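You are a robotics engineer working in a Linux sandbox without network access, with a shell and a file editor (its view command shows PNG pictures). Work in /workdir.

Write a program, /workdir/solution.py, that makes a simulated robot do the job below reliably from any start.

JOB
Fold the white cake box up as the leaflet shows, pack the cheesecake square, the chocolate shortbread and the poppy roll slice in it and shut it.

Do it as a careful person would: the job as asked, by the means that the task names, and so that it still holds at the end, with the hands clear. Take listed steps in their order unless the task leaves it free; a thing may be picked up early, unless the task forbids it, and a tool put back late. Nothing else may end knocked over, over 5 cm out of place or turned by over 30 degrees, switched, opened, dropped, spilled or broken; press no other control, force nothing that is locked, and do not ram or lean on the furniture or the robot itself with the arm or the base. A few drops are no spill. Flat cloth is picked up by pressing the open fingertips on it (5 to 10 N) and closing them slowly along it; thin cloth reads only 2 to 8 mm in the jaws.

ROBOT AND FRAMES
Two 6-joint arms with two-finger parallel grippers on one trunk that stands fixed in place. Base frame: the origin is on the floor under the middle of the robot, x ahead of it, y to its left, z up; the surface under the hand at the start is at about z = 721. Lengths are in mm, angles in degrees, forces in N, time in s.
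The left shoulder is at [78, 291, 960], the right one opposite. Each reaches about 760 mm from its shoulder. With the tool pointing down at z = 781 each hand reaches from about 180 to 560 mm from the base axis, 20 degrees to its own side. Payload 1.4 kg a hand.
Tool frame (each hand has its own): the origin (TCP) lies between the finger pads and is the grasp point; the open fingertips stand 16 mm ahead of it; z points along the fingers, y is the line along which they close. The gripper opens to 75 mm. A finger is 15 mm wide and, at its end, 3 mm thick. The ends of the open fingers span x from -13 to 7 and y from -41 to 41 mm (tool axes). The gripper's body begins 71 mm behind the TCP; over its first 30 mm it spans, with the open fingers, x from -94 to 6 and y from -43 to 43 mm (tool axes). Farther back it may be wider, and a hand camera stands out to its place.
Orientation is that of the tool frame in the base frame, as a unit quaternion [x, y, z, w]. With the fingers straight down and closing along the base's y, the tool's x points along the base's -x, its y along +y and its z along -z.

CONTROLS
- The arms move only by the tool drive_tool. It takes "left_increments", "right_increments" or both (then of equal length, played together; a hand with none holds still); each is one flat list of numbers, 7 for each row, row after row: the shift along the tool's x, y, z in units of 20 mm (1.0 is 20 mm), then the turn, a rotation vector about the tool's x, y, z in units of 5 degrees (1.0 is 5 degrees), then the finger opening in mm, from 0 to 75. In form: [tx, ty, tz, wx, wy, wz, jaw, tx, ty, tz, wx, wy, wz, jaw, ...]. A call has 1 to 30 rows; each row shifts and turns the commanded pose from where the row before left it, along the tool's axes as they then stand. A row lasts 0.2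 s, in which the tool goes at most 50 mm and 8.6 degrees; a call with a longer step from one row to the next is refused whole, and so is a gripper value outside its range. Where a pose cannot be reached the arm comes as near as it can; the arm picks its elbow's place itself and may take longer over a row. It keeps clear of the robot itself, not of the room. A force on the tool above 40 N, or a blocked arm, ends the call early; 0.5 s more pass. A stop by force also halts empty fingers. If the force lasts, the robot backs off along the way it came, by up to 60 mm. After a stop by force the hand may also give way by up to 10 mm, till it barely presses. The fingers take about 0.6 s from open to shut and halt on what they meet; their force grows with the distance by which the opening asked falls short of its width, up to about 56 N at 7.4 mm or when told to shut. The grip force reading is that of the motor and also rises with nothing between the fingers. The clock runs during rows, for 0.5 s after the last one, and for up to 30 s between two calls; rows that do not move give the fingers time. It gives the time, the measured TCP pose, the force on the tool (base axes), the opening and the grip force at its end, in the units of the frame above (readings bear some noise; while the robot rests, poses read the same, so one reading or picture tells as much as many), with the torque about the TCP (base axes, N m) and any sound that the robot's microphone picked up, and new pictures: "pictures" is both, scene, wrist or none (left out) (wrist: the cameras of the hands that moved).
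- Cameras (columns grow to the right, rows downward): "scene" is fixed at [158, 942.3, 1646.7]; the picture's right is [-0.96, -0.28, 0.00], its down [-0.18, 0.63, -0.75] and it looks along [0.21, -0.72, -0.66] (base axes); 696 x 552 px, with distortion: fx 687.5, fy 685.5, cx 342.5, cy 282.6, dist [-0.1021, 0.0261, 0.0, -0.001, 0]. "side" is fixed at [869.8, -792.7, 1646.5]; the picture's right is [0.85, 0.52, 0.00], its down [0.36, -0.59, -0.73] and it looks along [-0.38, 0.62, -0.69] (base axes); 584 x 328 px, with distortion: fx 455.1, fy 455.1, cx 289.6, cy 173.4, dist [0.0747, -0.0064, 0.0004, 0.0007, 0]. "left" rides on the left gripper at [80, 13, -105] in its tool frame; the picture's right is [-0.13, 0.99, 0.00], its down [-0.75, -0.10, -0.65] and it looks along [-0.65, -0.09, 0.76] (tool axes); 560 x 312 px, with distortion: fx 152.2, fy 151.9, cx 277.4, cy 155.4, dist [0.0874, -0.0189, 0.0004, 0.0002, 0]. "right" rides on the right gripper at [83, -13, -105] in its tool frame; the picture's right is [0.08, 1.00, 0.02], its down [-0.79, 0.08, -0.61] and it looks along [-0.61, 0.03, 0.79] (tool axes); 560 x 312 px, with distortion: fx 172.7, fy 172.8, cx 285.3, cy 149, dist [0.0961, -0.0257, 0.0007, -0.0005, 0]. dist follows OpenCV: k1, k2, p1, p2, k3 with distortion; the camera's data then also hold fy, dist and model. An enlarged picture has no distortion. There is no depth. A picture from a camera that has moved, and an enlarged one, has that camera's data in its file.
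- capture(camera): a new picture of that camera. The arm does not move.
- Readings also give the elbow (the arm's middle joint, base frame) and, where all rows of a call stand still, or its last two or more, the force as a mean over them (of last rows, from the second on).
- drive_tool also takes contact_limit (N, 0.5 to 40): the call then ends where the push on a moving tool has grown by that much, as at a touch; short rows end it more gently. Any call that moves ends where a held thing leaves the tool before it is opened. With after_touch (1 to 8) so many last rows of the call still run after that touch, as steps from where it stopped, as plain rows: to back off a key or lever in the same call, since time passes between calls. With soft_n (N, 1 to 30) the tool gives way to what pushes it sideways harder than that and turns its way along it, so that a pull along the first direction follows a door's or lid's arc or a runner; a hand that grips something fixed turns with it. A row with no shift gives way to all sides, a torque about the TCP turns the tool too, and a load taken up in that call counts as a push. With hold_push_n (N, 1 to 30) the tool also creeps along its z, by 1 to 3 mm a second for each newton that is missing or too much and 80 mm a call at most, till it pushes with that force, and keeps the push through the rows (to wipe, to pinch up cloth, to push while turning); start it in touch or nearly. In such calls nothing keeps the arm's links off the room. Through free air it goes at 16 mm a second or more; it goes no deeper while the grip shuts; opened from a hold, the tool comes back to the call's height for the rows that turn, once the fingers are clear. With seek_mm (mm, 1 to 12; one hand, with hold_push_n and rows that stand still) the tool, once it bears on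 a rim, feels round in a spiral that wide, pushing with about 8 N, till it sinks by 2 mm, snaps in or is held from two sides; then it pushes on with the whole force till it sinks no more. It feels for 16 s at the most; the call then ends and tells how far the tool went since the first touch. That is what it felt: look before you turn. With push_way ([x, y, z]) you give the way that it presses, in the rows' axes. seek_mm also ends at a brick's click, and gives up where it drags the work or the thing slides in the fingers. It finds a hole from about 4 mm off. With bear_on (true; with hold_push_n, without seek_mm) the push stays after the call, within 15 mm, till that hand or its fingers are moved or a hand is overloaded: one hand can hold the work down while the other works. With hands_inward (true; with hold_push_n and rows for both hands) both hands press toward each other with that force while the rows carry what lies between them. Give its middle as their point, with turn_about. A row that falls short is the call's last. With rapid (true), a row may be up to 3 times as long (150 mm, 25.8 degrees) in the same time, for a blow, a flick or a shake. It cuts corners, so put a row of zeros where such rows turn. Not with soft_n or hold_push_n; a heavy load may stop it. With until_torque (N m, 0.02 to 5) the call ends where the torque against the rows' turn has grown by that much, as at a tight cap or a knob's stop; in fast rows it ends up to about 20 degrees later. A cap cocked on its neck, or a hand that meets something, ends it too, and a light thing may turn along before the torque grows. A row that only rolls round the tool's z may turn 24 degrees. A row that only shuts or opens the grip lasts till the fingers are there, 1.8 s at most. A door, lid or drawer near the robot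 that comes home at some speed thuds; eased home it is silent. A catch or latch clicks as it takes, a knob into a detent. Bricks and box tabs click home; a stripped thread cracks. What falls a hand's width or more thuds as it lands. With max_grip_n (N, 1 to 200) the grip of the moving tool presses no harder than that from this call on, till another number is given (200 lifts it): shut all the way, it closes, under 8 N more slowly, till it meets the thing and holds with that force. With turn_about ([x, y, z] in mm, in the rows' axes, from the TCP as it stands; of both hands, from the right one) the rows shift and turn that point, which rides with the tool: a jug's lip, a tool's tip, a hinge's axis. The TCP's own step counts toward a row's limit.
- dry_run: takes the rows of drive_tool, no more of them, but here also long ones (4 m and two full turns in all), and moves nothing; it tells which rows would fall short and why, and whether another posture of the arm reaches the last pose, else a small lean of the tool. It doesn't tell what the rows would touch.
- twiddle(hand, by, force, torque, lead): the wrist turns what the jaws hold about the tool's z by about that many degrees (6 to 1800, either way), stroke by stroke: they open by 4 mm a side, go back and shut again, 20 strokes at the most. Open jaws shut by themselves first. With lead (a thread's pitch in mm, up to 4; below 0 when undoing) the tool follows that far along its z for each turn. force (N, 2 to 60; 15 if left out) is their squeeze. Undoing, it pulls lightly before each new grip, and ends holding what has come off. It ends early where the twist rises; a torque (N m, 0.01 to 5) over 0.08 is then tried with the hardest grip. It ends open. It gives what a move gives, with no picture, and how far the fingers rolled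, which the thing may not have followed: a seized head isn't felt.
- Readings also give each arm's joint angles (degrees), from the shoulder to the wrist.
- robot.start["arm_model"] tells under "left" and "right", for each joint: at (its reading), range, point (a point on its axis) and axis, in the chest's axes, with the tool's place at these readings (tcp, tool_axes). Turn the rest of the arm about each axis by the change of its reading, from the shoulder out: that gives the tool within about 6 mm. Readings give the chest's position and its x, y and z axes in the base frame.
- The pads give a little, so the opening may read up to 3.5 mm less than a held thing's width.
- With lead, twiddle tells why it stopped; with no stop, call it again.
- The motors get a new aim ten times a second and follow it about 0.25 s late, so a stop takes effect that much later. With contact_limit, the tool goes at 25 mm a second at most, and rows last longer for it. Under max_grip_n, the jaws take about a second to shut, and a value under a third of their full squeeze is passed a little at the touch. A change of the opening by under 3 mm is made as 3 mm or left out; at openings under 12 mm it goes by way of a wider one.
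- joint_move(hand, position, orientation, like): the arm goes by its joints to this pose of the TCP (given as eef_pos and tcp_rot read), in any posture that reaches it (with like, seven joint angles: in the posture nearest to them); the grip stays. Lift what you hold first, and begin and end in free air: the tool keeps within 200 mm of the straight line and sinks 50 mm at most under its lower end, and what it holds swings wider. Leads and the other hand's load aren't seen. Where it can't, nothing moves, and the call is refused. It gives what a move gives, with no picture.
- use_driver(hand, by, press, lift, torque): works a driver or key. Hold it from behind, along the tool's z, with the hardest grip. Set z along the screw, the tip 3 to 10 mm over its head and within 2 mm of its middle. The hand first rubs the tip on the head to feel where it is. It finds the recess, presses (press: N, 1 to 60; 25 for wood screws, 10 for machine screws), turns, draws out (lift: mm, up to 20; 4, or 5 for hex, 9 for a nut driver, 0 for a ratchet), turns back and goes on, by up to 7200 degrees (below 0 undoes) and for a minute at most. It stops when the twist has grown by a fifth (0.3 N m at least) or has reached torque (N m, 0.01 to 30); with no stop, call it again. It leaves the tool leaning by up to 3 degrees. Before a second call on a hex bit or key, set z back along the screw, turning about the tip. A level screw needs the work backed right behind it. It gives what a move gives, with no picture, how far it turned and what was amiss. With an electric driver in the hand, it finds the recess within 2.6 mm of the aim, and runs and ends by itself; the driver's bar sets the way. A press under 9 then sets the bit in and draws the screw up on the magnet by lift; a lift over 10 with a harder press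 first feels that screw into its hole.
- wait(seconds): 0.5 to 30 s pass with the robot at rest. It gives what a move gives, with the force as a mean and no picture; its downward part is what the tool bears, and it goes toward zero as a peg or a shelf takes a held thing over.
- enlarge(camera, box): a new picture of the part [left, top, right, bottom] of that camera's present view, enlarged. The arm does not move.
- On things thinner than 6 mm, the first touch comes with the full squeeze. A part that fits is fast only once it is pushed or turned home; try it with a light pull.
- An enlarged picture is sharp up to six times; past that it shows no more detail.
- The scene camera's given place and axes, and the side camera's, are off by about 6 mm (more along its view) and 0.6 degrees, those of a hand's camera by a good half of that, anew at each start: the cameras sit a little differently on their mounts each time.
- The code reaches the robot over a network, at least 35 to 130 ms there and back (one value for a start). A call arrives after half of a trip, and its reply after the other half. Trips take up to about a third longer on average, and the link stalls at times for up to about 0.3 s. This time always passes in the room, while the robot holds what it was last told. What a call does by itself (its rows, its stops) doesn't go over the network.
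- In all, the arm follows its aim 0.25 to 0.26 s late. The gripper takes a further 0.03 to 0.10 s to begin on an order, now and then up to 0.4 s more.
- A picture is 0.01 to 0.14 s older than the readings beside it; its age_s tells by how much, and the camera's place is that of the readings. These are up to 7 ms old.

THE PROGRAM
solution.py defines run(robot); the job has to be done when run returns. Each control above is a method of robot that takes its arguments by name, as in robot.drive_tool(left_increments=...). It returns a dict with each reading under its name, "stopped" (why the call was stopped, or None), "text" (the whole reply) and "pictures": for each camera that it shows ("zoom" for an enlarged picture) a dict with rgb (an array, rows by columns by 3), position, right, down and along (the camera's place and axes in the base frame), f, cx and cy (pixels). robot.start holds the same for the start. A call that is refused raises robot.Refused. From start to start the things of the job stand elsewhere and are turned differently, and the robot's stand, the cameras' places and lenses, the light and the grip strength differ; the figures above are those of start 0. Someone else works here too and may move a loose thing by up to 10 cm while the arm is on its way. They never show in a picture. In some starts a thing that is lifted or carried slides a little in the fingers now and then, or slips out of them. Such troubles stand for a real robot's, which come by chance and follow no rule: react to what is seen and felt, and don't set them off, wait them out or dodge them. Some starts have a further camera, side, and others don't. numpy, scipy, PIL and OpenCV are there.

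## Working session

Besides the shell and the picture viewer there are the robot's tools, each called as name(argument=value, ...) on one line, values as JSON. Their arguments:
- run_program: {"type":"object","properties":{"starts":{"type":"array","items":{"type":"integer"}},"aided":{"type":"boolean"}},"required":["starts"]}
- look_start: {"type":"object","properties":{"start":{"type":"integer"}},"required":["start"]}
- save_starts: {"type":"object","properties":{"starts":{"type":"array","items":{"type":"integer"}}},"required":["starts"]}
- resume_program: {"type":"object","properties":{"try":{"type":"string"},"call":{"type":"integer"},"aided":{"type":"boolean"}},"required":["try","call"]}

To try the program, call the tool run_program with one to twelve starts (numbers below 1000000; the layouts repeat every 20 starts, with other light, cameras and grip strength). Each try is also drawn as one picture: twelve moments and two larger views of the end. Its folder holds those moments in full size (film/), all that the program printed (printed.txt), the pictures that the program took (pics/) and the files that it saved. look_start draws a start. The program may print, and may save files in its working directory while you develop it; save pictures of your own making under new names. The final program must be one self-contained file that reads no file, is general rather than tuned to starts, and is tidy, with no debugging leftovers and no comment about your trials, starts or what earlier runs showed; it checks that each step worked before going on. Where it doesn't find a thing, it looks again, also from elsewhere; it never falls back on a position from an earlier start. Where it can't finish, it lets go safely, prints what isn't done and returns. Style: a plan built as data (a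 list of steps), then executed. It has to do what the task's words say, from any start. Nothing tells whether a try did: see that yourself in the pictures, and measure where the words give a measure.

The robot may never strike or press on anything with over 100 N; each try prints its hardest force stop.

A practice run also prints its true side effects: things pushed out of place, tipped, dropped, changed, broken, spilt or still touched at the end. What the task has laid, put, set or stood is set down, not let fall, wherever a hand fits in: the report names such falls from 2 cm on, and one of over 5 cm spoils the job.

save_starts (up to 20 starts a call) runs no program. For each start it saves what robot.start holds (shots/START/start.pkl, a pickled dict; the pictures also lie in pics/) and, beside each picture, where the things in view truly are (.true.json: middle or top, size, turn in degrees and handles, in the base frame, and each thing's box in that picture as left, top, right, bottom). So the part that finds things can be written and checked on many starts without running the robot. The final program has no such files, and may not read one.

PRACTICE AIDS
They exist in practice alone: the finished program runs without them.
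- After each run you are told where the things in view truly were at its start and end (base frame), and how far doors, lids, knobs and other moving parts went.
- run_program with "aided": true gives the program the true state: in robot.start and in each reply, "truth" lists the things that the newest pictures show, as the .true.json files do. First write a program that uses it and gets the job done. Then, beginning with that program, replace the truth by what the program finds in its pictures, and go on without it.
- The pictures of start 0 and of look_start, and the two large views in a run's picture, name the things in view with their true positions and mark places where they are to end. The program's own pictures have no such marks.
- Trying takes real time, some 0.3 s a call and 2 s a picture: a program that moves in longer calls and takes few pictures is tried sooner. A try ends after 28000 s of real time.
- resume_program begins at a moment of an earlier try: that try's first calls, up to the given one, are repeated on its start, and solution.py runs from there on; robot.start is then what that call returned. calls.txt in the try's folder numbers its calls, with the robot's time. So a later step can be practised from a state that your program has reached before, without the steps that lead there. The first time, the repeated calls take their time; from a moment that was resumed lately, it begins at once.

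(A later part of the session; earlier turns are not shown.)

```bash
cd /workdir && sed -n 520,1000p solution.py
```

```text
def raised(T, height):
    return pose(height * Z) @ T


def backed(T, distance):
    return T @ pose(-distance * Z)


class Rig:
    """Moves the two arms by true poses."""

    def __init__(self, robot):
        self.robot = robot
        self.reply = robot.start
        self.arms = {h: Arm(robot.start, h) for h in HANDS}
        self.heard = ""
        self.room = Room(721.)
        self.clutter = cKDTree(np.zeros((1, 3)))
        self.random = np.random.default_rng(0)
        self.chosen, self.shunned = [], []          # postures in use, and those that have led to a mishap

    def other(self, hand):
        return HANDS[hand == "left"]

    def take(self, reply):
        self.reply = reply
        self.heard += reply.get("heard") or ""
        for arm in self.arms.values():
            arm.read(reply)

    def wait(self, seconds):
        self.take(self.robot.wait(seconds=seconds))

    def rows(self, paths):
        """The drive rows of {hand: [Way, ...]}, and the entry that each row belongs to."""
        rows, entries = {h: [] for h in paths}, []
        for i in range(max(map(len, paths.values()), default=0)):
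            aims = {h: self.arms[h].aim(p[min(i, len(p) - 1)]) for h, p in paths.items()}
            n = 1 + int(max(max(apart(self.arms[h].command, T) / vec(45, 8)) for h, T in aims.items()))
            entries += [i] * n
            for h, T in aims.items():
                arm = self.arms[h]
                stops = [blend(arm.command, T, k / n) for k in range(n + 1)]
                for A, B in zip(stops, stops[1:]):
                    step = inv(A) @ B
                    rows[h].append([*step[:3, 3] / 20, *np.degrees(rotvec(step[:3, :3])) / 5, arm.jaw])
                arm.command = T
        return rows, entries

    def play(self, paths, slips=3, **options):
        """Drive the hands along their ways; the card may slip in the fingers so many times.

        A pose that an arm can all but reach counts as reached."""
        resting = {h: [Way(arm.goal, arm.jaw, arm.push)] for h, arm in self.arms.items()}
        rows, entries = self.rows(paths)
        for i in range(0, len(entries), 30):
            try:
                self.take(self.robot.drive_tool(**options, **{
                    h + "_increments": [float(x) for r in rows[h][i:i + 30] for x in r] for h in rows}))
            except self.robot.Refused as refusal:
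                self.anchor()
                raise Failure(refusal) from None
            why = self.reply["stopped"] or " ".join(f"{k}: {v}" for k, v in self.reply.items() if "out of reach" in k)
            if why:
                self.anchor()
                row, lack = re.search(r"row (\d+)", why), re.search(r"short by (\S+) mm and (\S+) deg", why)
                near = bool(lack) and max(map(float, lack.groups())) < 9
                if not (near or slips and "held thing" in why):
                    raise Failure(why)
                k = entries[min(i + (int(row[1]) if row else 30), len(entries)) - 1]
                rest = {**resting, **{h: p[min(k, len(p) - 1) + (near and h in why):] for h, p in paths.items()}}
                return self.play({h: p for h, p in rest.items() if p}, slips - (not near))

    def anchor(self):
        """Make sure of the poses that the motors aim at, since rows only add to them."""
        for hand, arm in self.arms.items():
            for shift in ([0, 0, 0], [10, 0, 10], [25, 15 * arm.side, 25]):
                T = pose(shift) @ arm.reading
                try:
                    self.take(self.robot.joint_move(hand=hand, position=T[:3, 3].tolist(),
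                                                    orientation=Rotation.from_matrix(T[:3, :3]).as_quat().tolist()))
                    break
                except self.robot.Refused:
                    T = arm.reading
            arm.restart(T)

    def line(self, hand, *goals, jaw=None, push=FREE, step=20., swing=5., after=None):
        """Rows along straight lines through the goals; the push changes gradually."""
        arm = self.arms[hand]
        at, opening, now = after or Way(arm.goal, arm.jaw, arm.push)
        poses, rows = [], []
        for goal in goals:
            n = 1 + int(max(apart(at, goal) / vec(step, swing)))
            poses += [blend(at, goal, (k + 1) / n) for k in range(n)]
            at = goal
        while poses or np.linalg.norm(push - now) > 1e-6:
            now = push + (now - push) * max(0, 1 - 3 / (np.linalg.norm((push - now)[:3]) + 1e-9))
            rows.append(Way(poses.pop(0) if poses else at, opening if jaw is None else jaw, now))
        return rows

    def move(self, hand, *goals, **how):
        return self.play({hand: self.line(hand, *goals, **how)})

    def follow(self, hand, *knots, step=8., swing=4.):
        """Go through some ways, with pose and opening changing together."""
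        arm = self.arms[hand]
        rows = []
        for a, b in zip((Way(arm.goal, arm.jaw, arm.push), *knots), knots):
            n = 1 + int(max(*apart(a.pose, b.pose) / vec(step, swing), abs(b.jaw - a.jaw) / 14))
            rows += [Way(blend(a.pose, b.pose, s), a.jaw + s * (b.jaw - a.jaw), a.push + s * (b.push - a.push))
                     for s in np.arange(1, n + 1) / n]
        self.play({hand: rows})

    def jaws(self, hand, opening, **options):
        arm = self.arms[hand]
        rows = 2 + int(abs(opening - arm.width) / 25)
        return self.play({hand: [Way(arm.goal, opening, arm.push)] * rows}, **options)

    def settle(self, hand, tolerance=1.5, tries=2):
        """Take out what friction has left of the way to the goal."""
        arm = self.arms[hand]
        for _ in range(tries):
            if np.linalg.norm(apply(arm.pose, TIP) - apply(arm.goal, TIP)) < tolerance:
                break
            e = arm.q_goal + arm.bend(arm.q_goal) - arm.q - arm.bend(arm.q, arm.way)
            matters = np.abs(e) * np.linalg.norm(arm.jacobian(arm.q, TIP)[1][:3], axis=0) > .6
            arm.trim = arm.trim + np.where(matters, e, 0)
            arm.lead = np.where(matters & (e * arm.lead < 0), .6 * np.sign(e), arm.lead)
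            self.play({hand: [Way(arm.goal, arm.jaw, arm.push)]})
        arm.trim = np.zeros(6)

    def sweep(self, hand, poses, jaw):
        """The balls of an arm at each of some poses."""
        arm = self.arms[hand]
        return arm.balls(arm.ik(poses)[0], jaw)

    def body(self, hand):
        arm = self.arms[hand]
        return arm.balls(np.array([arm.q, arm.ik(arm.command)[0]]), arm.width)

    def gaps(self, hand, q, jaw):
        """An arm's distance from the other arm, from the robot's body and from all else."""
        p, r = self.arms[hand].balls(q, jaw)
        free = np.min([p[..., 2] - self.room.table, self.room.from_things(p),
                       self.clutter.query(p, distance_upper_bound=100)[0]], 0)
        return vec(gap((p, r), self.body(self.other(hand))), from_body(self.arms[hand], q, jaw).min(), (free - r).min())

    def route(self, hand, goal):
        """Joint angles along a free way to a pose, or None."""
        arm, here, random = self.arms[hand], self.arms[hand].goal, self.random
        gaps = partial(self.gaps, hand, jaw=max(arm.width, arm.jaw))
        wanted = np.minimum(gaps(arm.ik([here, goal])[0]) - 2, vec(ARM_GAP + 15, 15, 22))
        tries = [[]] + [[raised(T, max(0, top - T[2, 3])) for T in (here, goal)]
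                        for top in max(here[2, 3], goal[2, 3]) + vec(0, 30, 60, 100, 150)]
        for k in range(240):
            shift = random.normal(size=3) * (20 + k / 3) + vec(0, arm.side * k / 3, 40)
            via = pose(shift) @ blend(here, goal, random.uniform())
            tries.append([[via], [raised(here, 50), via, raised(goal, 50)],
                          [pose(shift) @ here, pose(shift) @ goal]][k % 3])
        best, shortfall = None, 8
        for poses in tries:
            knots, spare = arm.ik([here, *poses, goal])
            if shortfall > 0 and (spare[1:-1] > 4).all():
                q = np.vstack([np.linspace(a, b, 2 + int(np.abs((b - a) / np.radians([2, 2, 2, 3, 3, 4])).max()))[1:]
                               for a, b in zip(knots, knots[1:])])
                if (lack := (wanted - gaps(q)).max()) < shortfall:
                    best, shortfall = q, lack
        return best

    def travel(self, hand, goal, jaw=None):
        """Go through free air; the other arm makes room where it has to."""
        arm = self.arms[hand]
        if gap(self.sweep(hand, [goal], 75), self.body(self.other(hand))) < ARM_GAP - 5:
            self.park(self.other(hand))
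        q = self.route(hand, goal)
        if q is None and not self.arms[self.other(hand)].push.any():
            self.park(self.other(hand))
            q = self.route(hand, goal)
        if q is None:
            raise Failure(f"the {hand} hand has no free way")
        ways = [Way(T, arm.jaw, FREE) for T in arm.fk(q[1::2])]
        return self.play({hand: ways + [Way(goal, arm.jaw if jaw is None else jaw, FREE)] * 2})

    def park(self, hand):
        arm = self.arms[hand]
        for x, y, z in ((200, 40, 190), (180, 0, 230), (160, 90, 200)):
            goal = placed(vec(*arm.foot[:2], self.room.table) + [x, arm.side * y, z], downward(180 - 25 * arm.side, -10))
            if max(apart(arm.goal, goal)) < 3:
                return
            q = self.route(hand, goal)
            if q is not None:
                return self.play({hand: [Way(T, arm.jaw, FREE) for T in (*arm.fk(q[1::2]), goal)]})
        raise Failure(f"the {hand} hand cannot get out of the way")

    def retreat(self):
        """Let go of everything and draw the hands back."""
        for hand, arm in self.arms.items():
            T, holding = arm.goal, arm.grip > 2 and arm.width > .6
            with suppress(Failure):
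                self.play({hand: [Way(T, arm.width + 18 * holding)] * 3}, max_grip_n=200)
            with suppress(Failure):
                if T[2, 3] < self.room.table + 85:
                    self.move(hand, raised(backed(T, 12), 12), raised(backed(T, 20), 60), step=12)


# ---------------------------------------------------------------- pictures

WIDEST = 3.2                                        # squared tangent up to which the lens model holds

Match = namedtuple("Match", "panel points normals rim offsets found")


def best_steps(strength, reach, least):
    """Where along each profile (half pixels apart) the likeliest step is, and if there is one."""
    offsets = (np.arange(strength.shape[1]) - (strength.shape[1] - 1) / 2) / 2
    peak = (strength >= np.roll(strength, 1, 1)) & (strength >= np.roll(strength, -1, 1)) & (strength > least)
    merit = (peak * np.minimum(strength, 3 * least) * np.exp(-(offsets / reach) ** 2))[:, 1:-1]
    i, j = np.arange(len(merit)), merit.argmax(1) + 1
    a, b, c = strength[i, j - 1], strength[i, j], strength[i, j + 1]
    return offsets[j] + (a - c) / np.minimum(a - 2 * b + c, -1e-3) / 4, merit.max(1) > 0


class View:
    """A picture and the place that it was taken from.

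    Its layers are brightness and tone. Tone is red against blue: 0 on the table, 1 on white
    card, and far more on anything baked."""

    def __init__(self, picture, table, arm=None, palette=None):
        self.rgb = np.asarray(picture["rgb"])
        self.f, self.c = vec(picture["f"], picture.get("fy", picture["f"])), vec(picture["cx"], picture["cy"])
        self.lens = np.array(picture.get("dist", np.zeros(5)), float)
        axes = np.array([picture["right"], picture["down"], picture["along"]]).T
        self.T = self.given = pose(picture["position"], Rotation.from_matrix(axes).as_matrix())
        self.arm = arm
        if arm:
            self.posture = arm.q, arm.way, arm.push
            self.mount = inv(arm.fk(arm.q)) @ self.given
            self.T = self.place(arm.errors)
        logs = np.log(cv2.GaussianBlur(self.rgb.astype(np.float32), (0, 0), .7) + 8)
        light, warmth = logs.mean(2), logs[..., 0] - logs[..., 2]
        white, cool, warm = self.palette = self.gauge(light, warmth, table) if palette is None else palette
        self.layers = np.float32(np.dstack([light - white, (warmth - cool) / (warm - cool)]))

    def gauge(self, light, warmth, table):
        """The brightness of white, and the warmth of table and card where the two meet."""
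        self.layers = np.dstack([light, *(f(warmth, disc(3)) for f in (cv2.erode, cv2.dilate)),
                                 cv2.erode(light, disc(3))])
        samples, seen = self.read(GROUND[30:160:2, 50:-50:2] + table * Z)
        bright, cool, warm, darkest = samples[seen].T if seen.any() else self.layers.reshape(-1, 4).T
        white = np.percentile(bright, 75)
        rim = (darkest > white - .7) & (warm - cool > .12) & (warm - cool < .7)
        return white, *((np.median(cool[rim]), np.median(warm[rim])) if rim.sum() > 8 else (-.2, .1))

    def place(self, errors):
        q, way, push = self.posture
        return self.arm.fk(q + self.arm.bend(q, way, errors, push)) @ twist(errors[6:12], self.mount[:3, 3]) @ self.mount

    def sway(self):
        """The camera's shift and turn for a unit of each of the arm's errors."""
        here = inv(self.place(self.arm.errors))
        moves = [self.place(self.arm.errors + step) @ here for step in .01 * np.eye(len(Arm.PRIOR))]
        return np.array([np.r_[T[:3, 3], rotvec(T[:3, :3])] for T in moves]).T / .01

    def project(self, points):
        """Pixels, and whether they are in the picture."""
        p = (points - self.T[:3, 3]) @ self.T[:3, :3]
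        x, y = np.moveaxis(p[..., :2] / np.maximum(p[..., 2:], 1), -1, 0)
        r = np.minimum(x * x + y * y, WIDEST)
        k1, k2, p1, p2 = self.lens[:4]
        grow = 1 + r * (k1 + k2 * r) + 2 * (p1 * y + p2 * x)
        pixels = np.stack([x * grow + p2 * r, y * grow + p1 * r], -1) * self.f + self.c
        size = np.array(self.rgb.shape[1::-1])
        return pixels, (p[..., 2] > 15) & (r < WIDEST) & (np.abs(pixels - size / 2) < size / 2 - 3).all(-1)

    def sample(self, pixels):
        return np.stack([map_coordinates(layer, np.moveaxis(pixels, -1, 0), order=1, mode="nearest")
                         for layer in self.layers.T], -1)

    def read(self, points):
        pixels, seen = self.project(points)
        return self.sample(pixels), seen

    def kinds(self, points):
        """Whether table, something white or something baked is seen in line with some points."""
        samples, seen = self.read(points)
        light, tone = np.moveaxis(samples, -1, 0)
        lit = seen & (light > -1.1)
        return np.array([lit & (tone > -.7) & (tone < .45), lit & (tone > .55) & (tone < 2), seen & (tone > 2)])

    def profiles(self, pixels, normals, reach):
        steps = np.arange(-reach - 1, reach + 1.1, .5)
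        return np.moveaxis(self.sample(pixels[:, None] + steps[:, None] * normals[:, None]), -1, 0)

    def leverage(self, points, normals):
        """Pixels along the normals for each millimetre that the points shift."""
        moved = self.project(points[:, None] + np.r_[np.zeros((1, 3)), np.eye(3) / 10])[0]
        return 10 * np.einsum("nij,nj->ni", moved[:, 1:] - moved[:, :1], normals)

    def match(self, box, reach, names=NAMES):
        """The box's edge points that are in sight, and how far off they are found in the picture."""
        eye = self.T[:3, 3]
        folds = np.array([box.folds[name] for name in NAMES])
        use = np.isin(EDGES.panel, [NAMES.index(n) for n in names]) & (EDGES.cut | (folds[EDGES.panel] > 40))
        panel, point, out, cut = (column[use] for column in EDGES)
        frames = np.array([box.frame(name) for name in NAMES])[panel]
        points = np.einsum("nij,nj->ni", frames[:, :3, :3], point) + frames[:, :3, 3]
        out, face = np.einsum("nij,nj->ni", frames[:, :3, :3], out), frames[:, :3, 2]
        across = np.cross(points - eye, np.cross(face, out))
        across /= np.linalg.norm(across, axis=1)[:, None]
        slant = (across * out).sum(1)
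        across *= np.sign(slant)[:, None]
        points = points + CARD / 2 * np.where(cut[:, None], np.sign((across * face).sum(1))[:, None] * face, across)
        pixels, seen = self.project(points)
        along = self.project(points + np.cross(face, out))[0] - pixels
        normals = along[:, ::-1] * [1, -1] / (np.linalg.norm(along, axis=1)[:, None] + 1e-9)
        normals *= np.sign(((self.project(points + across)[0] - pixels) * normals).sum(1))[:, None]
        inside, outside = (box.sight(eye, points + side * across) for side in (-3, 4))
        inside[panel, np.arange(len(panel))] = np.nan
        seen &= ~(inside > 6).any(0) & ~(outside > -8).any(0)
        rim = np.isnan(outside).all(0)
        light, tone = self.profiles(pixels, normals, reach)
        seen &= light[:, light.shape[1] // 2 - 4:][:, :9].max(1) > -1.1
        darker, tone = np.minimum(light[:, :-4], light[:, 4:]), np.clip(tone, -.3, 1.3)
        fall = (tone[:, :-4] - tone[:, 4:]) * (darker > -1.3)
        rise = (light[:, 4:] - light[:, :-4]) * (darker > -1.7)
        shaded = face[:, 2:] * np.sign(((eye - points) * face).sum(1))[:, None] < .7
        strength = np.where(rim[:, None], fall + 1.5 * shaded * rise, 3 * np.abs(rise) * (reach < 5))
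        offsets, found = best_steps(strength, reach, .2)
        return Match(*(column[seen] for column in (panel, points, normals, rim, offsets, found)))


# ---------------------------------------------------------------- finding the box

def search(views, box, turns, reach):
    """The shift and turn of the box that best cover what is white and leave the table bare."""
    half = int(380 / CELL)
    cloud, centre = box.cloud(), box.T[:3, 3]
    layer = np.rint((cloud[:, 2] - centre[2]) / 17)
    maps = {}
    for k in np.unique(layer[layer < 5]):
        table, white, _ = sum(view.kinds(GROUND + (centre[2] + 17 * k) * Z) * 1. for view in views)
        maps[k] = np.float32((white / 2 - table) / np.maximum(1, table + white))
    found = []
    for angle in turns:
        spots, score = np.rint((cloud - centre) @ rot(Z, angle).T / CELL).astype(int)[:, :2] + half, 0
        for k, evidence in maps.items():
            shape = np.zeros((2 * half + 1,) * 2, np.float32)
            shape[tuple(spots[layer == k].T)] = 1
            shape = cv2.morphologyEx(shape, cv2.MORPH_CLOSE, np.ones((5, 5)))
            if k == 0:
                shape = 2 * shape - cv2.erode(shape, disc(6)) - cv2.dilate(shape, disc(5))
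            score = score + cv2.filter2D(evidence, -1, shape, borderType=cv2.BORDER_CONSTANT)
        score = np.where(around(centre) < reach, score, -np.inf)
        found.append((score.max(), angle, GROUND.reshape(-1, 3)[score.argmax()]))
    _, angle, spot = max(found, key=lambda f: f[0])
    return box.moved(pose(spot + centre[2] * Z, rot(Z, angle) @ box.T[:3, :3]))


def looseness(view, box, surveying):
    """By how many millimetres and degrees a camera may be off; a hand is trusted most near the box."""
    if surveying:
        return np.repeat([.6, .1] if view.arm else [15, 1.5], 3)
    distance = np.linalg.norm(box.cloud() - view.T[:3, 3], axis=1).min() if view.arm else 0
    return np.repeat([.7, .12], 3) * np.clip((distance / 170) ** 2, 1, 5)


def fit(views, box, doubts, reaches, arms=(), panels=NAMES):
    """Fit the box's place and the doubtful folds to its edges; with arms, their errors too.

    Gives the box and how sure it is: the standard errors of x, y, z, turn and those folds."""
    names, n = list(doubts), len(Arm.PRIOR)
    own = 5 + len(names)
    first = own + n * len(arms)
    spread = np.r_[30, 30, 10 if arms else .01, 8, list(doubts.values()), .5, np.tile(Arm.SPREAD, len(arms)),
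                   np.ravel([looseness(view, box, bool(arms)) for view in views])]
    x = np.zeros(len(spread))
    x[own:first] = np.ravel([arm.errors - Arm.PRIOR for arm in arms])
    sways = [view.sway() if view.arm in arms else None for view in views]

    def adopt():
        for i, arm in enumerate(arms):
            arm.errors = Arm.PRIOR + x[own + n * i:][:n]
        for view, jitter in zip(views, x[first:].reshape(-1, 6)):
            T = view.place(view.arm.errors) if view.arm else view.given
            view.T = twist(jitter, T[:3, 3]) @ T
        return Box(pose(box.T[:3, 3] + x[:3], rot(Z, x[3]) @ box.T[:3, :3]), {
            **box.folds, **{name: box.folds[name] + dx for name, dx in zip(names, x[4:])}})

    def turning(point, axis):
        return np.radians(np.r_[np.cross(point, axis), axis])

    for reach in reaches:
        shape, rows, misses = adopt(), [], []
        hinges = [turning(shape.at(name, *PANELS[name].hinge), shape.frame(name)[:3, :3] @ PANELS[name].axis)
                  for name in names]
        moves = np.array([*np.eye(6)[:3], turning(shape.T[:3, 3], Z), *hinges]).T
        for k, view in enumerate(views):
            found = view.match(shape, reach, panels)
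            panel, points, normals, rim, offsets, _ = (column[found.found] for column in found)
            pull = view.leverage(points, normals)
            pull = np.c_[pull, np.cross(points, pull)]
            J = np.zeros((len(pull), len(x)))
            J[:, :own - 1], J[:, own - 1] = pull @ moves, rim
            for i, name in enumerate(names):
                J[:, 4 + i] *= np.isin(panel, [NAMES.index(member) for member in family(name)])
            if view.arm in arms:
                J[:, own + n * arms.index(view.arm):][:, :n] = -pull @ sways[k]
            J[:, first + 6 * k:][:, :6] = -pull @ np.array(
                [*np.eye(6)[:3], *(turning(view.T[:3, 3], axis) for axis in np.eye(3))]).T
            rows.append(J)
            misses.append(offsets - x[own - 1] * rim)
        J, miss, step, scale = np.vstack(rows), np.hstack(misses), np.zeros(len(x)), max(.8, reach / 3.5)
        for _ in range(4):
            weight = (scale + (miss - J @ step) ** 2 / scale) ** -2
            H = J.T @ (J * weight[:, None]) + np.diag(spread ** -2)
            step = np.linalg.solve(H, J.T @ (weight * miss) - x / spread ** 2)
        x += step
    return adopt(), np.sqrt(np.diag(np.linalg.inv(H)))[:own - 1]


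def support(views, box, names=NAMES):
    """The share of the edge points in sight that are found where the box has them, and their number."""
    good = np.hstack([m.found & (np.abs(m.offsets) < 1.3) for m in (view.match(box, 2, names) for view in views)])
    return good.sum() / max(1, len(good)), good.sum()


def credit(views, box, names=NAMES, reach=2):
    """Edge points found near where the box has them, less half of those that are missed."""
    return sum((1.5 * m.found * np.exp(-(1.5 * m.offsets / reach) ** 2) - .5).sum()
               for m in (view.match(box, reach, names) for view in views))


def amended(views, box):
    """The box with its bent lid, wings and flap turned, if they are plainly not where it has them."""
    for name in family("lid"):
        if box.folds[name] > 55 and credit(views, box, family(name)) < 0:
            turned = max((box.folded({name: box.folds[name] + by}) for by in range(-45, 31, 3)),
                         key=lambda shape: credit(views, shape, family(name)))
            if credit(views, turned, family(name)) > 8 and support(views, turned, family(name))[0] > .6:
                box = turned
    return box


def track(views, last, expected):
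    """The box in some pictures, from how it was last seen and the folds that it should have got since."""
    doubts = {name: 8. if name in expected else .7 for name in NAMES[1:] if last.folds[name] != LATCHED.get(name)}
    expected = {name: angle for name, angle in expected.items() if name in doubts}
    steady = [name for name in NAMES if not any(name in family(other) for other in expected)]

    def scanned(box):
        for name, likeliest in expected.items():
            low, high = np.clip(np.sort([last.folds[name], likeliest]) + [-25, 25], -12, 116)
            box = max((box.folded({name: angle}) for angle in np.arange(low, high + 1, 4)), key=lambda shape: (
                credit(views, shape, family(name), 3) - abs(shape.folds[name] - likeliest) ** .5))
        return box

    def fits(box):
        box = fit(views, box, {}, (14, 9, 6, 4, 3), panels=steady)[0]
        seeds = [scanned(box)] + [fit(views, shape, dict.fromkeys(expected, 8.), (14, 9, 6))[0]
                                  for shape in (box, last.moved(box.T)) if expected]
        for seed in seeds:
            shape = fit(views, seed, doubts, (4, 3, 2, 2))[0]
            yield credit(views, shape), support(views, shape)[0], shape

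    best = max(fits(last.folded(expected)), key=by_merit)
    if best[1] < .7:
        best = max(best, *fits(search(views, last.folded(expected), range(-40, 41, 4), 170)), key=by_merit)
    return fit(views, amended(views, best[2]), {}, (4, 2))[0]


def find_blank(views, arms, table):
    """The flat blank, whichever way round it fits better, while the arms' errors are unknown."""
    def fitted(guess):
        for arm in arms:
            arm.errors = Arm.PRIOR
        return fit(views, guess, {}, (24, 18, 12, 8, 5, 3, 2), arms)[0]

    first = search(views, Box(pose([350, 0, table + CARD / 2])), range(-90, 90, 4), 600)
    second = search(views, first, range(168, 193, 4), 300)
    return fitted(max(first, second, key=lambda guess: support(views, fitted(guess))[1]))
```

```bash
cd /workdir && sed -n 1000,1420p solution.py
```

```text
    return fitted(max(first, second, key=lambda guess: support(views, fitted(guess))[1]))


# ---------------------------------------------------------------- the table and the pastries

TALL = 290.                                         # taken for the height of what can't be seen past
NEXT_TABLE = 55.                                    # and of what adjoins the table's ends
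PASTRIES = {"cheesecake square": 4, "chocolate shortbread": 4, "poppy roll slice": 20}     # corners; the paler first

Pastry = namedtuple("Pastry", "foot yaw width height corners tilt", defaults=[0.])


def footprint(points):
    """The cells of the map under a cloud of points."""
    marks = np.zeros(GROUND.shape[:2], np.uint8)
    marks[cells(points)] = 1
    return cv2.morphologyEx(marks, cv2.MORPH_CLOSE, np.ones((5, 5))) > 0


def votes(views, z):
    """For each cell at some height: how many views see table, white and baked things there."""
    return sum(view.kinds(GROUND + z * Z) * 1 for view in views)


def chart_room(views, table, covered):
    """For each cell: how far it lies from the table's near edge, and how high things may stand on it.

    Whatever stands on a cell is lower than any ray that passes over it and ends on the table,
    unless it is the flank of something tall, which may overhang."""
    blue, white, baked = votes(views, table)
    framed = sum(view.project(GROUND + table * Z)[1] * 1 for view in views)
    bare = np.uint8(blue >= np.maximum(np.clip((white + baked) / 2, 1, 3), framed / 5))
    bare = cv2.morphologyEx(bare, cv2.MORPH_OPEN, disc(2))
    patches = cv2.connectedComponents(cv2.morphologyEx(bare | covered, cv2.MORPH_CLOSE, disc(2)))[1]
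    clear = patches == np.median(patches[covered])
    seen = clear & (bare > 0)
    front = GROUND[seen.argmax(0), np.arange(seen.shape[1])][seen.any(0)]
    floor = (white + baked)[cells(front - 16 * X)] > 1
    pairs = np.random.default_rng(0).choice(front, (300, 2))
    origin, inward = max(((a, unit(np.cross(b - a, Z))) for a, b in pairs if b[1] > a[1]),
                         key=lambda line: (np.abs((front - line[0]) @ line[1]) < 5) @ (floor + .1))
    depth, along = (GROUND - origin) @ inward, GROUND @ np.cross(Z, inward)
    ends = np.percentile(along[seen & (np.abs(depth - 90) < 80)], (.3, 99.7))
    beyond = np.maximum(along - ends[1], ends[0] - along)
    heights = np.full(bare.shape, TALL, np.float32)
    for height in (110, 80, 55, 35, 20, 10):
        heights[votes(views, table + height)[0] >= 2] = height
    under_arms = (from_shelf(GROUND + SHELF[0][2] * Z) < 70) & (white + baked < 4)
    heights[clear | under_arms | (depth < 12)] = 0
    heights[(beyond > -20) & (heights > NEXT_TABLE)] = NEXT_TABLE
    heights = cv2.medianBlur(cv2.morphologyEx(heights, cv2.MORPH_OPEN, disc(2)), 5)
    sideways = cv2.line(0 * disc(45), *np.int32(np.rint(45 + np.outer((45, -45), inward[:2] * (1, -1)))).tolist(), 1)
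    overhung = cv2.dilate(cv2.morphologyEx(np.uint8(heights == TALL), cv2.MORPH_OPEN, disc(8)), sideways)
    heights[(overhung > 0) & (heights > 0)] = TALL
    return depth, np.where((beyond > 8) & ~covered, np.clip(beyond - 50, NEXT_TABLE, TALL), heights)


def attitude(pastry):
    return rot(Z, pastry.yaw) @ rot(X, pastry.tilt)


def upended(pastry):
    return abs(pastry.tilt) > 20


def sided(pastry):
    """Whether it matters from which side a pastry is taken."""
    return pastry.corners == 4 or upended(pastry)


def prism(pastry):
    angles = (np.arange(pastry.corners) + .5) * 360 / pastry.corners
    ring = np.c_[cosd(angles), sind(angles), 0 * angles] * pastry.width / 2 / cosd(180 / pastry.corners)
    points = np.r_[ring - pastry.height / 2 * Z, ring + pastry.height / 2 * Z] @ attitude(pastry).T
    return pastry.foot + points - points[:, 2].min() * Z


def fit_pastry(views, box, guess, spread):
    """Fit place, turn, width, height and tilt to the outline; gives the share of it that then fits."""
    def shaped(x):
        return Pastry(guess.foot + [*x[:2], 0], *(guess[1:4] + x[2:5]), guess.corners, guess.tilt + x[5])

    x, spread = np.zeros(6), vec(*spread, 12 if upended(guess) else .01)
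    for reach in (10, 7, 5, 3, 2):
        corners, rows, misses, count = prism(shaped(x)), [np.zeros((0, 6))], [[]], 0
        moves = np.stack([prism(shaped(x + step)) - corners for step in np.eye(6)], -1)
        for view in views:
            pixels, seen = view.project(corners)
            if not seen.all():
                continue
            hull = cv2.convexHull(np.float32(pixels), returnPoints=False)[:, 0]
            sides = pixels[np.roll(hull, -1)] - pixels[hull]
            lengths = np.linalg.norm(sides, axis=1)
            at = np.interp((np.arange(48) + .5) / 48 * lengths.sum(), np.r_[0, lengths.cumsum()], np.arange(len(hull) + 1))
            side, share = at.astype(int), (at % 1)[:, None]
            mix = np.eye(len(corners))[hull[side]] * (1 - share) + np.eye(len(corners))[np.roll(hull, -1)[side]] * share
            normals = sides[side, ::-1] * [1, -1] / lengths[side, None]
            light, tone = view.profiles(mix @ pixels, normals, reach)
            tone = np.clip(tone, 1, 3.5)
            fall, rise = tone[:, :-4] - tone[:, 4:], light[:, 4:] - light[:, :-4]
            plain = (light[:, 4:] > -1.3) & ~box.hides(view.T[:3, 3], mix @ corners + 2 * Z)[:, None]
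            offsets, found = best_steps(fall * (1 + np.clip(4 * rise, 0, 1)) * plain, reach, .5)
            rows.append(np.einsum("ni,nc,cij->nj", view.leverage(mix @ corners, normals), mix, moves)[found])
            misses.append(offsets[found] - .5)
            count += (found | plain[:, -1]).sum()
        J, miss, scale = np.vstack(rows), np.hstack(misses), max(1, reach / 2.5)
        weight = (scale + miss ** 2 / scale) ** -2
        x += np.linalg.solve(J.T @ (J * weight[:, None]) + np.diag(spread ** -2), J.T @ (weight * miss) - x / spread ** 2)
    return shaped(x), (np.abs(miss) < 1.2).sum() / max(count, 30)


def presence(views, box, pastry):
    """How many views show a pastry at its place, less those that show the place empty.

    A sheen takes most of the colour out of a glaze, but leaves it darker and warmer than card."""
    points, total = pastry.foot + np.mgrid[-10:11:10, -10:11:10, 13:14].reshape(3, -1).T, 0.
    for view in views:
        samples, seen = view.read(points)
        light, tone = samples[seen & ~box.hides(view.T[:3, 3], points)].T
        baked = tone > np.where(light < -.6, 1.42, 2)
        total += (baked.sum() - (~baked & (light > -.7)).sum()) / len(points)
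    return total


def find_pastries(views, box, where, names):
    """Those of some pastries that lie on certain cells of the map."""
    points = GROUND[where] + (box.T[2, 3] + 11) * Z
    blue, white, baked = sum(view.kinds(points) * (1 - box.hides(view.T[:3, 3], points)) for view in views)
    evidence = np.zeros(where.shape, np.float32)
    evidence[where] = baked > 1.5 * (blue + white)
    evidence, found = cv2.filter2D(evidence, -1, np.float32(disc(6) / disc(6).sum())), []
    lies = [(0, 20, 0), (0, 4, 0), (30, 4, 0), (60, 4, 0)]
    if len(names) == 1:
        lies += product(range(0, 360, 40), [PASTRIES[names[0]]], [75])
    while evidence.max() > (.35 if len(names) == 1 else .55) and len(found) < 12:
        foot = GROUND.reshape(-1, 3)[cv2.blur(evidence, (3, 3)).argmax()] + box.T[2, 3] * Z
        evidence[around(foot) < 46] = 0
        near = sorted((view for view in views if view.kinds(foot[None] + 12 * Z)[2]),
                      key=lambda view: np.linalg.norm(view.T[:3, 3] - foot))[:8]
        pastry, share = max((fit_pastry(near, box, Pastry(foot, yaw, 51., 21., corners, tilt), (15, 15, 25, 3, 2))
                             for yaw, corners, tilt in lies), key=lambda f: f[1] - .08 * upended(f[0]))
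        top = pastry.foot + pastry.height * Z + np.mgrid[-15:16:6, -15:16:6, :1].reshape(3, -1).T
        if share > (.65 if len(near) > 4 else .55):
            found.append((share, np.median([view.read(top)[0][:, 0] for view in near]), pastry))
    distinct = []
    for _, light, pastry in sorted(found, key=lambda f: -f[0]):
        if all(np.linalg.norm(pastry.foot - other.foot) > 40 for _, other in distinct):
            distinct.append((light, pastry))
    named = {}
    for corners in set(PASTRIES.values()):
        alike = [name for name in PASTRIES if name in names and PASTRIES[name] == corners]
        shaped = [f for f in distinct if f[1].corners == corners][:len(alike)]
        named.update(zip(alike, (pastry for _, pastry in sorted(shaped, key=lambda f: -f[0]))))
    return named


# ---------------------------------------------------------------- looking

class Eyes:
    """Keeps track of the box and of what stands round it."""

    def __init__(self, rig):
        self.rig, self.box, self.heights, self.pastries = rig, None, None, {}
        self.palettes, self.scene = {}, None        # what the survey tells about the cameras

    def snap(self, camera):
        picture = self.rig.robot.capture(camera=camera)["pictures"][camera]
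        view = View(picture, self.rig.room.table, self.rig.arms.get(camera), self.palettes.get(camera))
        if camera == "scene" and self.scene is not None:
            view.T = view.given = self.scene
        return view

    def aboard(self, name):
        """Whether a pastry lies on the card."""
        return name in self.pastries and self.box.hides(self.pastries[name].foot + 12 * Z, self.pastries[name].foot[None] - 5 * Z)[0]

    def believe(self, box):
        for name in filter(self.aboard, PASTRIES):
            pastry, shift = self.pastries[name], box.T @ inv(self.box.T)
            self.pastries[name] = pastry._replace(foot=apply(shift, pastry.foot), yaw=pastry.yaw + heading(shift[:3, 0]))
        self.box, self.rig.clutter = box, cKDTree(box.cloud())

    def overview(self):
        """Pictures of the whole table from both hands."""
        rig, views = self.rig, []
        for hand in sorted(HANDS, key=lambda h: rig.arms[h].side * rig.arms[h].goal[1, 3]):
            arm = rig.arms[hand]
            rig.park(rig.other(hand))
            rig.travel(hand, placed([290, 70 * arm.side, rig.room.table + 215], downward(180, 8)), 75)
            views.append(self.snap(hand))
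            rig.park(hand)
            views.append(self.snap(hand))
        return views

    def over_box(self):
        """Pictures of what the box's walls hide from afar."""
        rig = self.rig
        for hand, arm in rig.arms.items():
            rig.park(rig.other(hand))
            for ahead, pitch in product((130, 90, 50, 10), (0, -15, -30)):
                spot = self.box.at("base", 0, -90, 135) + [ahead, 110 * arm.side, 0]
                T = placed(spot, downward(heading(arm.foot - spot), pitch))
                q, spare = arm.ik(T)
                if spare > 8 and rig.gaps(hand, q, 75).min() > 22 and rig.route(hand, T) is not None:
                    rig.travel(hand, T, 75)
                    yield self.snap(hand)
                    break
        yield self.snap("scene")

    def chart(self, views, blank):
        """Map the table and find the pastries in pictures that all show the flat blank at one place."""
        shares = [support([view], blank)[0] for view in views if len(view.match(blank, 2).points) > 60]
        if len(shares) < 4 or sorted(shares)[1] < .35:
            raise Failure("the flat blank is not seen lying still")
        self.pastries = {}
        self.believe(blank)
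        table = blank.T[2, 3] - CARD / 2
        depth, self.heights = chart_room(views, table, footprint(blank.cloud()))
        self.rig.room = Room(table, depth)
        self.seek(views, PASTRIES)

    def seek(self, views, names):
        """Search the table for some pastries."""
        room = self.rig.room
        where = (room.depth > 0) & (around(370 * X) < 560) & (cv2.erode(np.float32(self.heights), disc(5)) < TALL)
        for name in set(self.pastries) - set(names):
            where &= around(self.pastries[name].foot) > 42
        bulky = cv2.dilate(cv2.erode(np.uint8(self.heights > 55), disc(6)), disc(9))
        for name, pastry in find_pastries(views, self.box, where, names).items():
            self.pastries[name] = pastry
            self.heights = np.minimum(self.heights, np.where(around(pastry.foot) < np.where(bulky, 46, 100), 1, TALL))
        self.furnish()

    def furnish(self, but=None):
        """Tell the arms what stands on the table."""
        heights, room = np.float32(self.heights), self.rig.room
        for pastry in (self.pastries[name] for name in self.pastries if name != but and not self.aboard(name)):
            outline = cv2.convexHull(np.int32(np.transpose(cells(prism(pastry))[::-1])))
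            heights = cv2.fillPoly(heights.copy(), [outline], np.ptp(prism(pastry)[:, 2]) + 6)
        self.rig.room = Room(room.table, room.depth, heights)

    def stances(self, view, count):
        """Postures from which pictures of the blank tell most about the errors of a view's arm."""
        rig, arm, random = self.rig, view.arm, np.random.default_rng(1)
        probe, choices = copy(view), []
        outline = apply(self.box.T, EDGES.point[EDGES.cut])
        for _ in range(3000):
            tip = self.box.at("base", *random.uniform([-140, -350, 65], [140, 200, 170]))
            T = placed(tip, turn(random.uniform(-.65, .65, 3) * [1, 1, 0]) @ downward(random.uniform(0, 360)))
            q, spare = arm.ik(T)
            if spare < 12 or len(choices) >= 12 * count:
                continue
            probe.posture, probe.T = (q, 0., FREE), T @ probe.mount
            pixels, seen = probe.project(outline)
            if np.mean(seen & (pixels[:, 1] < probe.c[1] + 10)) > .4 and (rig.gaps(arm.name, q, 75) > (45, 25, 45)).all():
                sway = probe.sway()
                sway = np.r_[sway[:3] - skew(tip) @ sway[3:], 300 * sway[3:]]
                choices.append((T, q, np.c_[sway, np.eye(6)[:, :3], np.r_[np.cross(Z, tip), 300 * Z] / 57]))
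        doubt, chosen = np.diag(np.r_[Arm.SPREAD, 5, 5, 5, .5] ** 2), []
        for _ in range(min(count, len(choices))):
            gains = [np.linalg.det(np.eye(6) + J @ doubt @ J.T) for _, _, J in choices]
            chosen.append(choices.pop(int(np.argmax(gains))))
            J = chosen[-1][2]
            doubt = np.linalg.inv(np.linalg.inv(doubt) + J.T @ J)
        while chosen:
            yield chosen.pop(int(np.argmin([np.abs(q - arm.q).sum() for _, q, _ in chosen])))[0]

    def survey(self):
        """Find the flat blank, and learn the errors of arms and cameras from its known outline."""
        rig, arms = self.rig, list(self.rig.arms.values())
        first = {camera: self.snap(camera) for camera in rig.robot.start["pictures"]}
        views = [*first.values(), *self.overview()]
        self.chart(views, find_blank(views, arms, rig.room.table))
        for hand in HANDS:
            for T in self.stances(first[hand], 10):
                if rig.route(hand, T) is not None:
                    rig.travel(hand, T)
                    views.append(self.snap(hand))
            rig.park(hand)
        for view in (view for view in views if not view.arm):
            view.given = self.box.T @ inv(search([view], self.box, [0], 60).T) @ view.T
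        self.chart(views, fit(views, self.box, {}, (12, 8, 5, 3, 2, 2), arms)[0])
        self.scene = first["scene"].T
        self.palettes = {"scene": first["scene"].palette, **{
            arm.name: np.median([view.palette for view in views if view.arm is arm], 0) for arm in arms}}

    def watch_box(self, expected=None, elsewhere=False):
        """See how the box lies and is folded; gives the views."""
        views = self.overview() if elsewhere else [self.snap(hand) for hand in HANDS]
        views.append(self.snap("scene"))
        box = track(views, self.box, expected or {})
        share, count = support(views, box)
        if share < .38 or count < 40:
            raise Failure("the box is not to be made out")
        self.believe(box)
        return views

    def look(self, expected=None, elsewhere=False):
        """Watch the box, and follow the pastries that have left their places."""
        views = self.watch_box(expected, elsewhere)
        gone = [name for name in PASTRIES if name not in self.pastries or presence(views, self.box, self.pastries[name]) < -.5]
        if gone:
            self.seek(views, gone)
        return views

    def locate(self, name):
        """Make sure where a pastry is."""
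        def shown(views):
            return name in self.pastries and presence(views, self.box, self.pastries[name]) > .4

        views = []
        for source in (self.look, self.over_box, partial(self.look, elsewhere=True)):
            views = [view for view in views if view.arm] + list(source())
            if not shown(views):
                self.seek(views, [name])
            if shown(views):
                return self.pastries[name]
        self.pastries.pop(name, None)
        raise Failure(f"the {name} is not to be seen")

    def inspect(self, hand, name):
        """A pastry as a hand sees it from close by; a small shift is put down to that one view in part."""
        known, view = self.pastries[name], self.snap(hand)
        guesses = [known._replace(foot=known.foot + [x, y, 0], yaw=known.yaw + yaw)
                   for x, y, yaw in product((0, -20, 20), (0, -20, 20), (0, -25, 25) if sided(known) else (0,))]
        pastry, share = max((fit_pastry([view], self.box, guess, (10, 10, 12 if sided(known) else .01, 2, 1.5)) for guess in guesses),
                            key=lambda f: f[1] - np.linalg.norm(f[0].foot - known.foot) / 300)
        if share < .4 or presence([view], self.box, pastry) < -.3:
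            del self.pastries[name]
            raise Failure(f"the {name} has moved")
        shift = pastry.foot - known.foot
        self.pastries[name] = pastry._replace(foot=known.foot + shift * np.clip(np.linalg.norm(shift) / 16, .45, 1))
        return self.pastries[name]


# ---------------------------------------------------------------- handling the box

HEEL = -6.                                          # tool x of the fingertip's blunt corner
SCANT, AMPLE, PLENTY = 3., 8., 12.                  # merits: degrees or millimetres to spare
HANDY = vec(370, 0, 0), vec(0, -130, 0)             # the handiest place, and the box's point for it

# A way to do something; the hand comes in by the first pose. Its merit counts only up to a ceiling.
Option = namedtuple("Option", "hand poses jaw detail ceiling", defaults=[PLENTY])


class Handler:
    """Chooses hands and postures, holds the box and moves it to where the work can be done."""

    def __init__(self, rig, eyes):
        self.rig, self.eyes = rig, eyes

    @property
    def box(self):
        return self.eyes.box

    def ranked(self, options, shift, least):
        """The options that can be carried out after a shift as (merit, option, balls), the best first."""
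        room, found = self.rig.room, []
        for hand, arm in self.rig.arms.items():
            own = [(i, option) for i, option in enumerate(options) if option.hand == hand]
            if not own:
                continue
            size = max(len(option.poses) for _, option in own)
            q, spare = arm.ik(shift @ np.array([np.resize(option.poses, (size, 4, 4)) for _, option in own]))
            reached = np.flatnonzero(spare.min(1) > least)
            p, r = arm.balls(q[reached], own[0][1].jaw)
            over = p[..., 2] - r - room.table
            over[..., :FINGERS] = np.where(over < 4, room.depth[cells(p)], PLENTY)[..., :FINGERS]
            free = np.minimum(np.minimum(over, 5 + (room.from_things(p) - r) / 2).min((1, 2)),
                              from_body(arm, q[reached], own[0][1].jaw).min(1))
            for k, merit, centres in zip(reached, np.minimum(free, spare[reached].min(1)), p):
                rank, option = own[k]
                blame = self.rig.shunned.count((hand, option.detail))
                found.append((min(merit, option.ceiling) - 2 * blame - 1e-4 * rank, option, (centres, r)))
        return sorted((f for f in found if f[0] > least), key=by_merit, reverse=True)

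    def choose(self, lists, swept, origin, T, least):
        """The best merit with the box at T, and an option of each list for it.

        One hand does the first list's part and the other hand all the rest. The card sweeps some points."""
        rankings, best = [], (least, None)
        leeway = from_shelf(apply(T @ inv(origin), swept)).min(initial=PLENTY)
        for options in lists:
            rankings.append(leeway > least and self.ranked(options, T @ inv(origin), least))
            if not rankings[-1]:
                return best
        for merit, lead, balls in rankings[0][:25]:
            merit, chosen = min(merit, leeway), [lead]
            for ranking in rankings[1:]:
                partner = best[0], None
                for worth, option, others in ranking:
                    if min(merit, worth) <= partner[0]:
                        break
                    if option.hand != lead.hand:
                        worth = min(merit, worth, 5 + (gap(balls, others) - ARM_GAP) / 2)
                        partner = max(partner, (worth, option), key=by_merit)
                merit = partner[0]
                chosen.append(partner[1])
            best = max(best, (merit, chosen), key=by_merit)
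        return best

    def plan_view(self):
        """The points of the box in its own frame, with the lid also laid back."""
        return apply(inv(self.box.T), np.r_[self.box.cloud(), self.box.folded({"back wall": 0}).cloud()])

    def places(self):
        """Some free places for the box, the handiest first."""
        room, here, shape = self.rig.room, self.box.T, self.plan_view()
        inside = cv2.erode(np.uint8(footprint(apply(here, shape))), disc(2))
        rim = shape[inside[cells(apply(here, shape))] == 0][::2]
        steps = self.rig.random.normal(size=(4000, 3)) * np.linspace(.1, 1.3, 4000)[:, None]
        yaw = heading(here[:3, 0])
        turns = spin(Z, np.radians(yaw - wrap(yaw, 180) + 14 * steps[:, 2]))
        spots = HANDY[0] + steps * (45, 75, 0) + here[2, 3] * Z - turns @ HANDY[1]
        points = rim @ np.swapaxes(turns, 1, 2) + spots[:, None]
        leeway = room.from_things(points).min(1)
        free = ((from_shelf(points) > 5) & ((points[..., 0] > 135) | (room.depth[cells(points)] > 0))).all(1)
        free = np.flatnonzero(free & (leeway > 5) & (room.depth[cells(spots)] > 80) & (room.depth[cells(points.mean(1))] > 60))
        free = free[np.argsort((np.linalg.norm(steps, axis=1) - np.minimum(leeway, 25) / 30)[free])]
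        return [pose(spots[k], turns[k]) for k in free[np.unique(np.int32(np.linspace(0, .99, 150) ** 2 * len(free)))[:len(free)]]]
```

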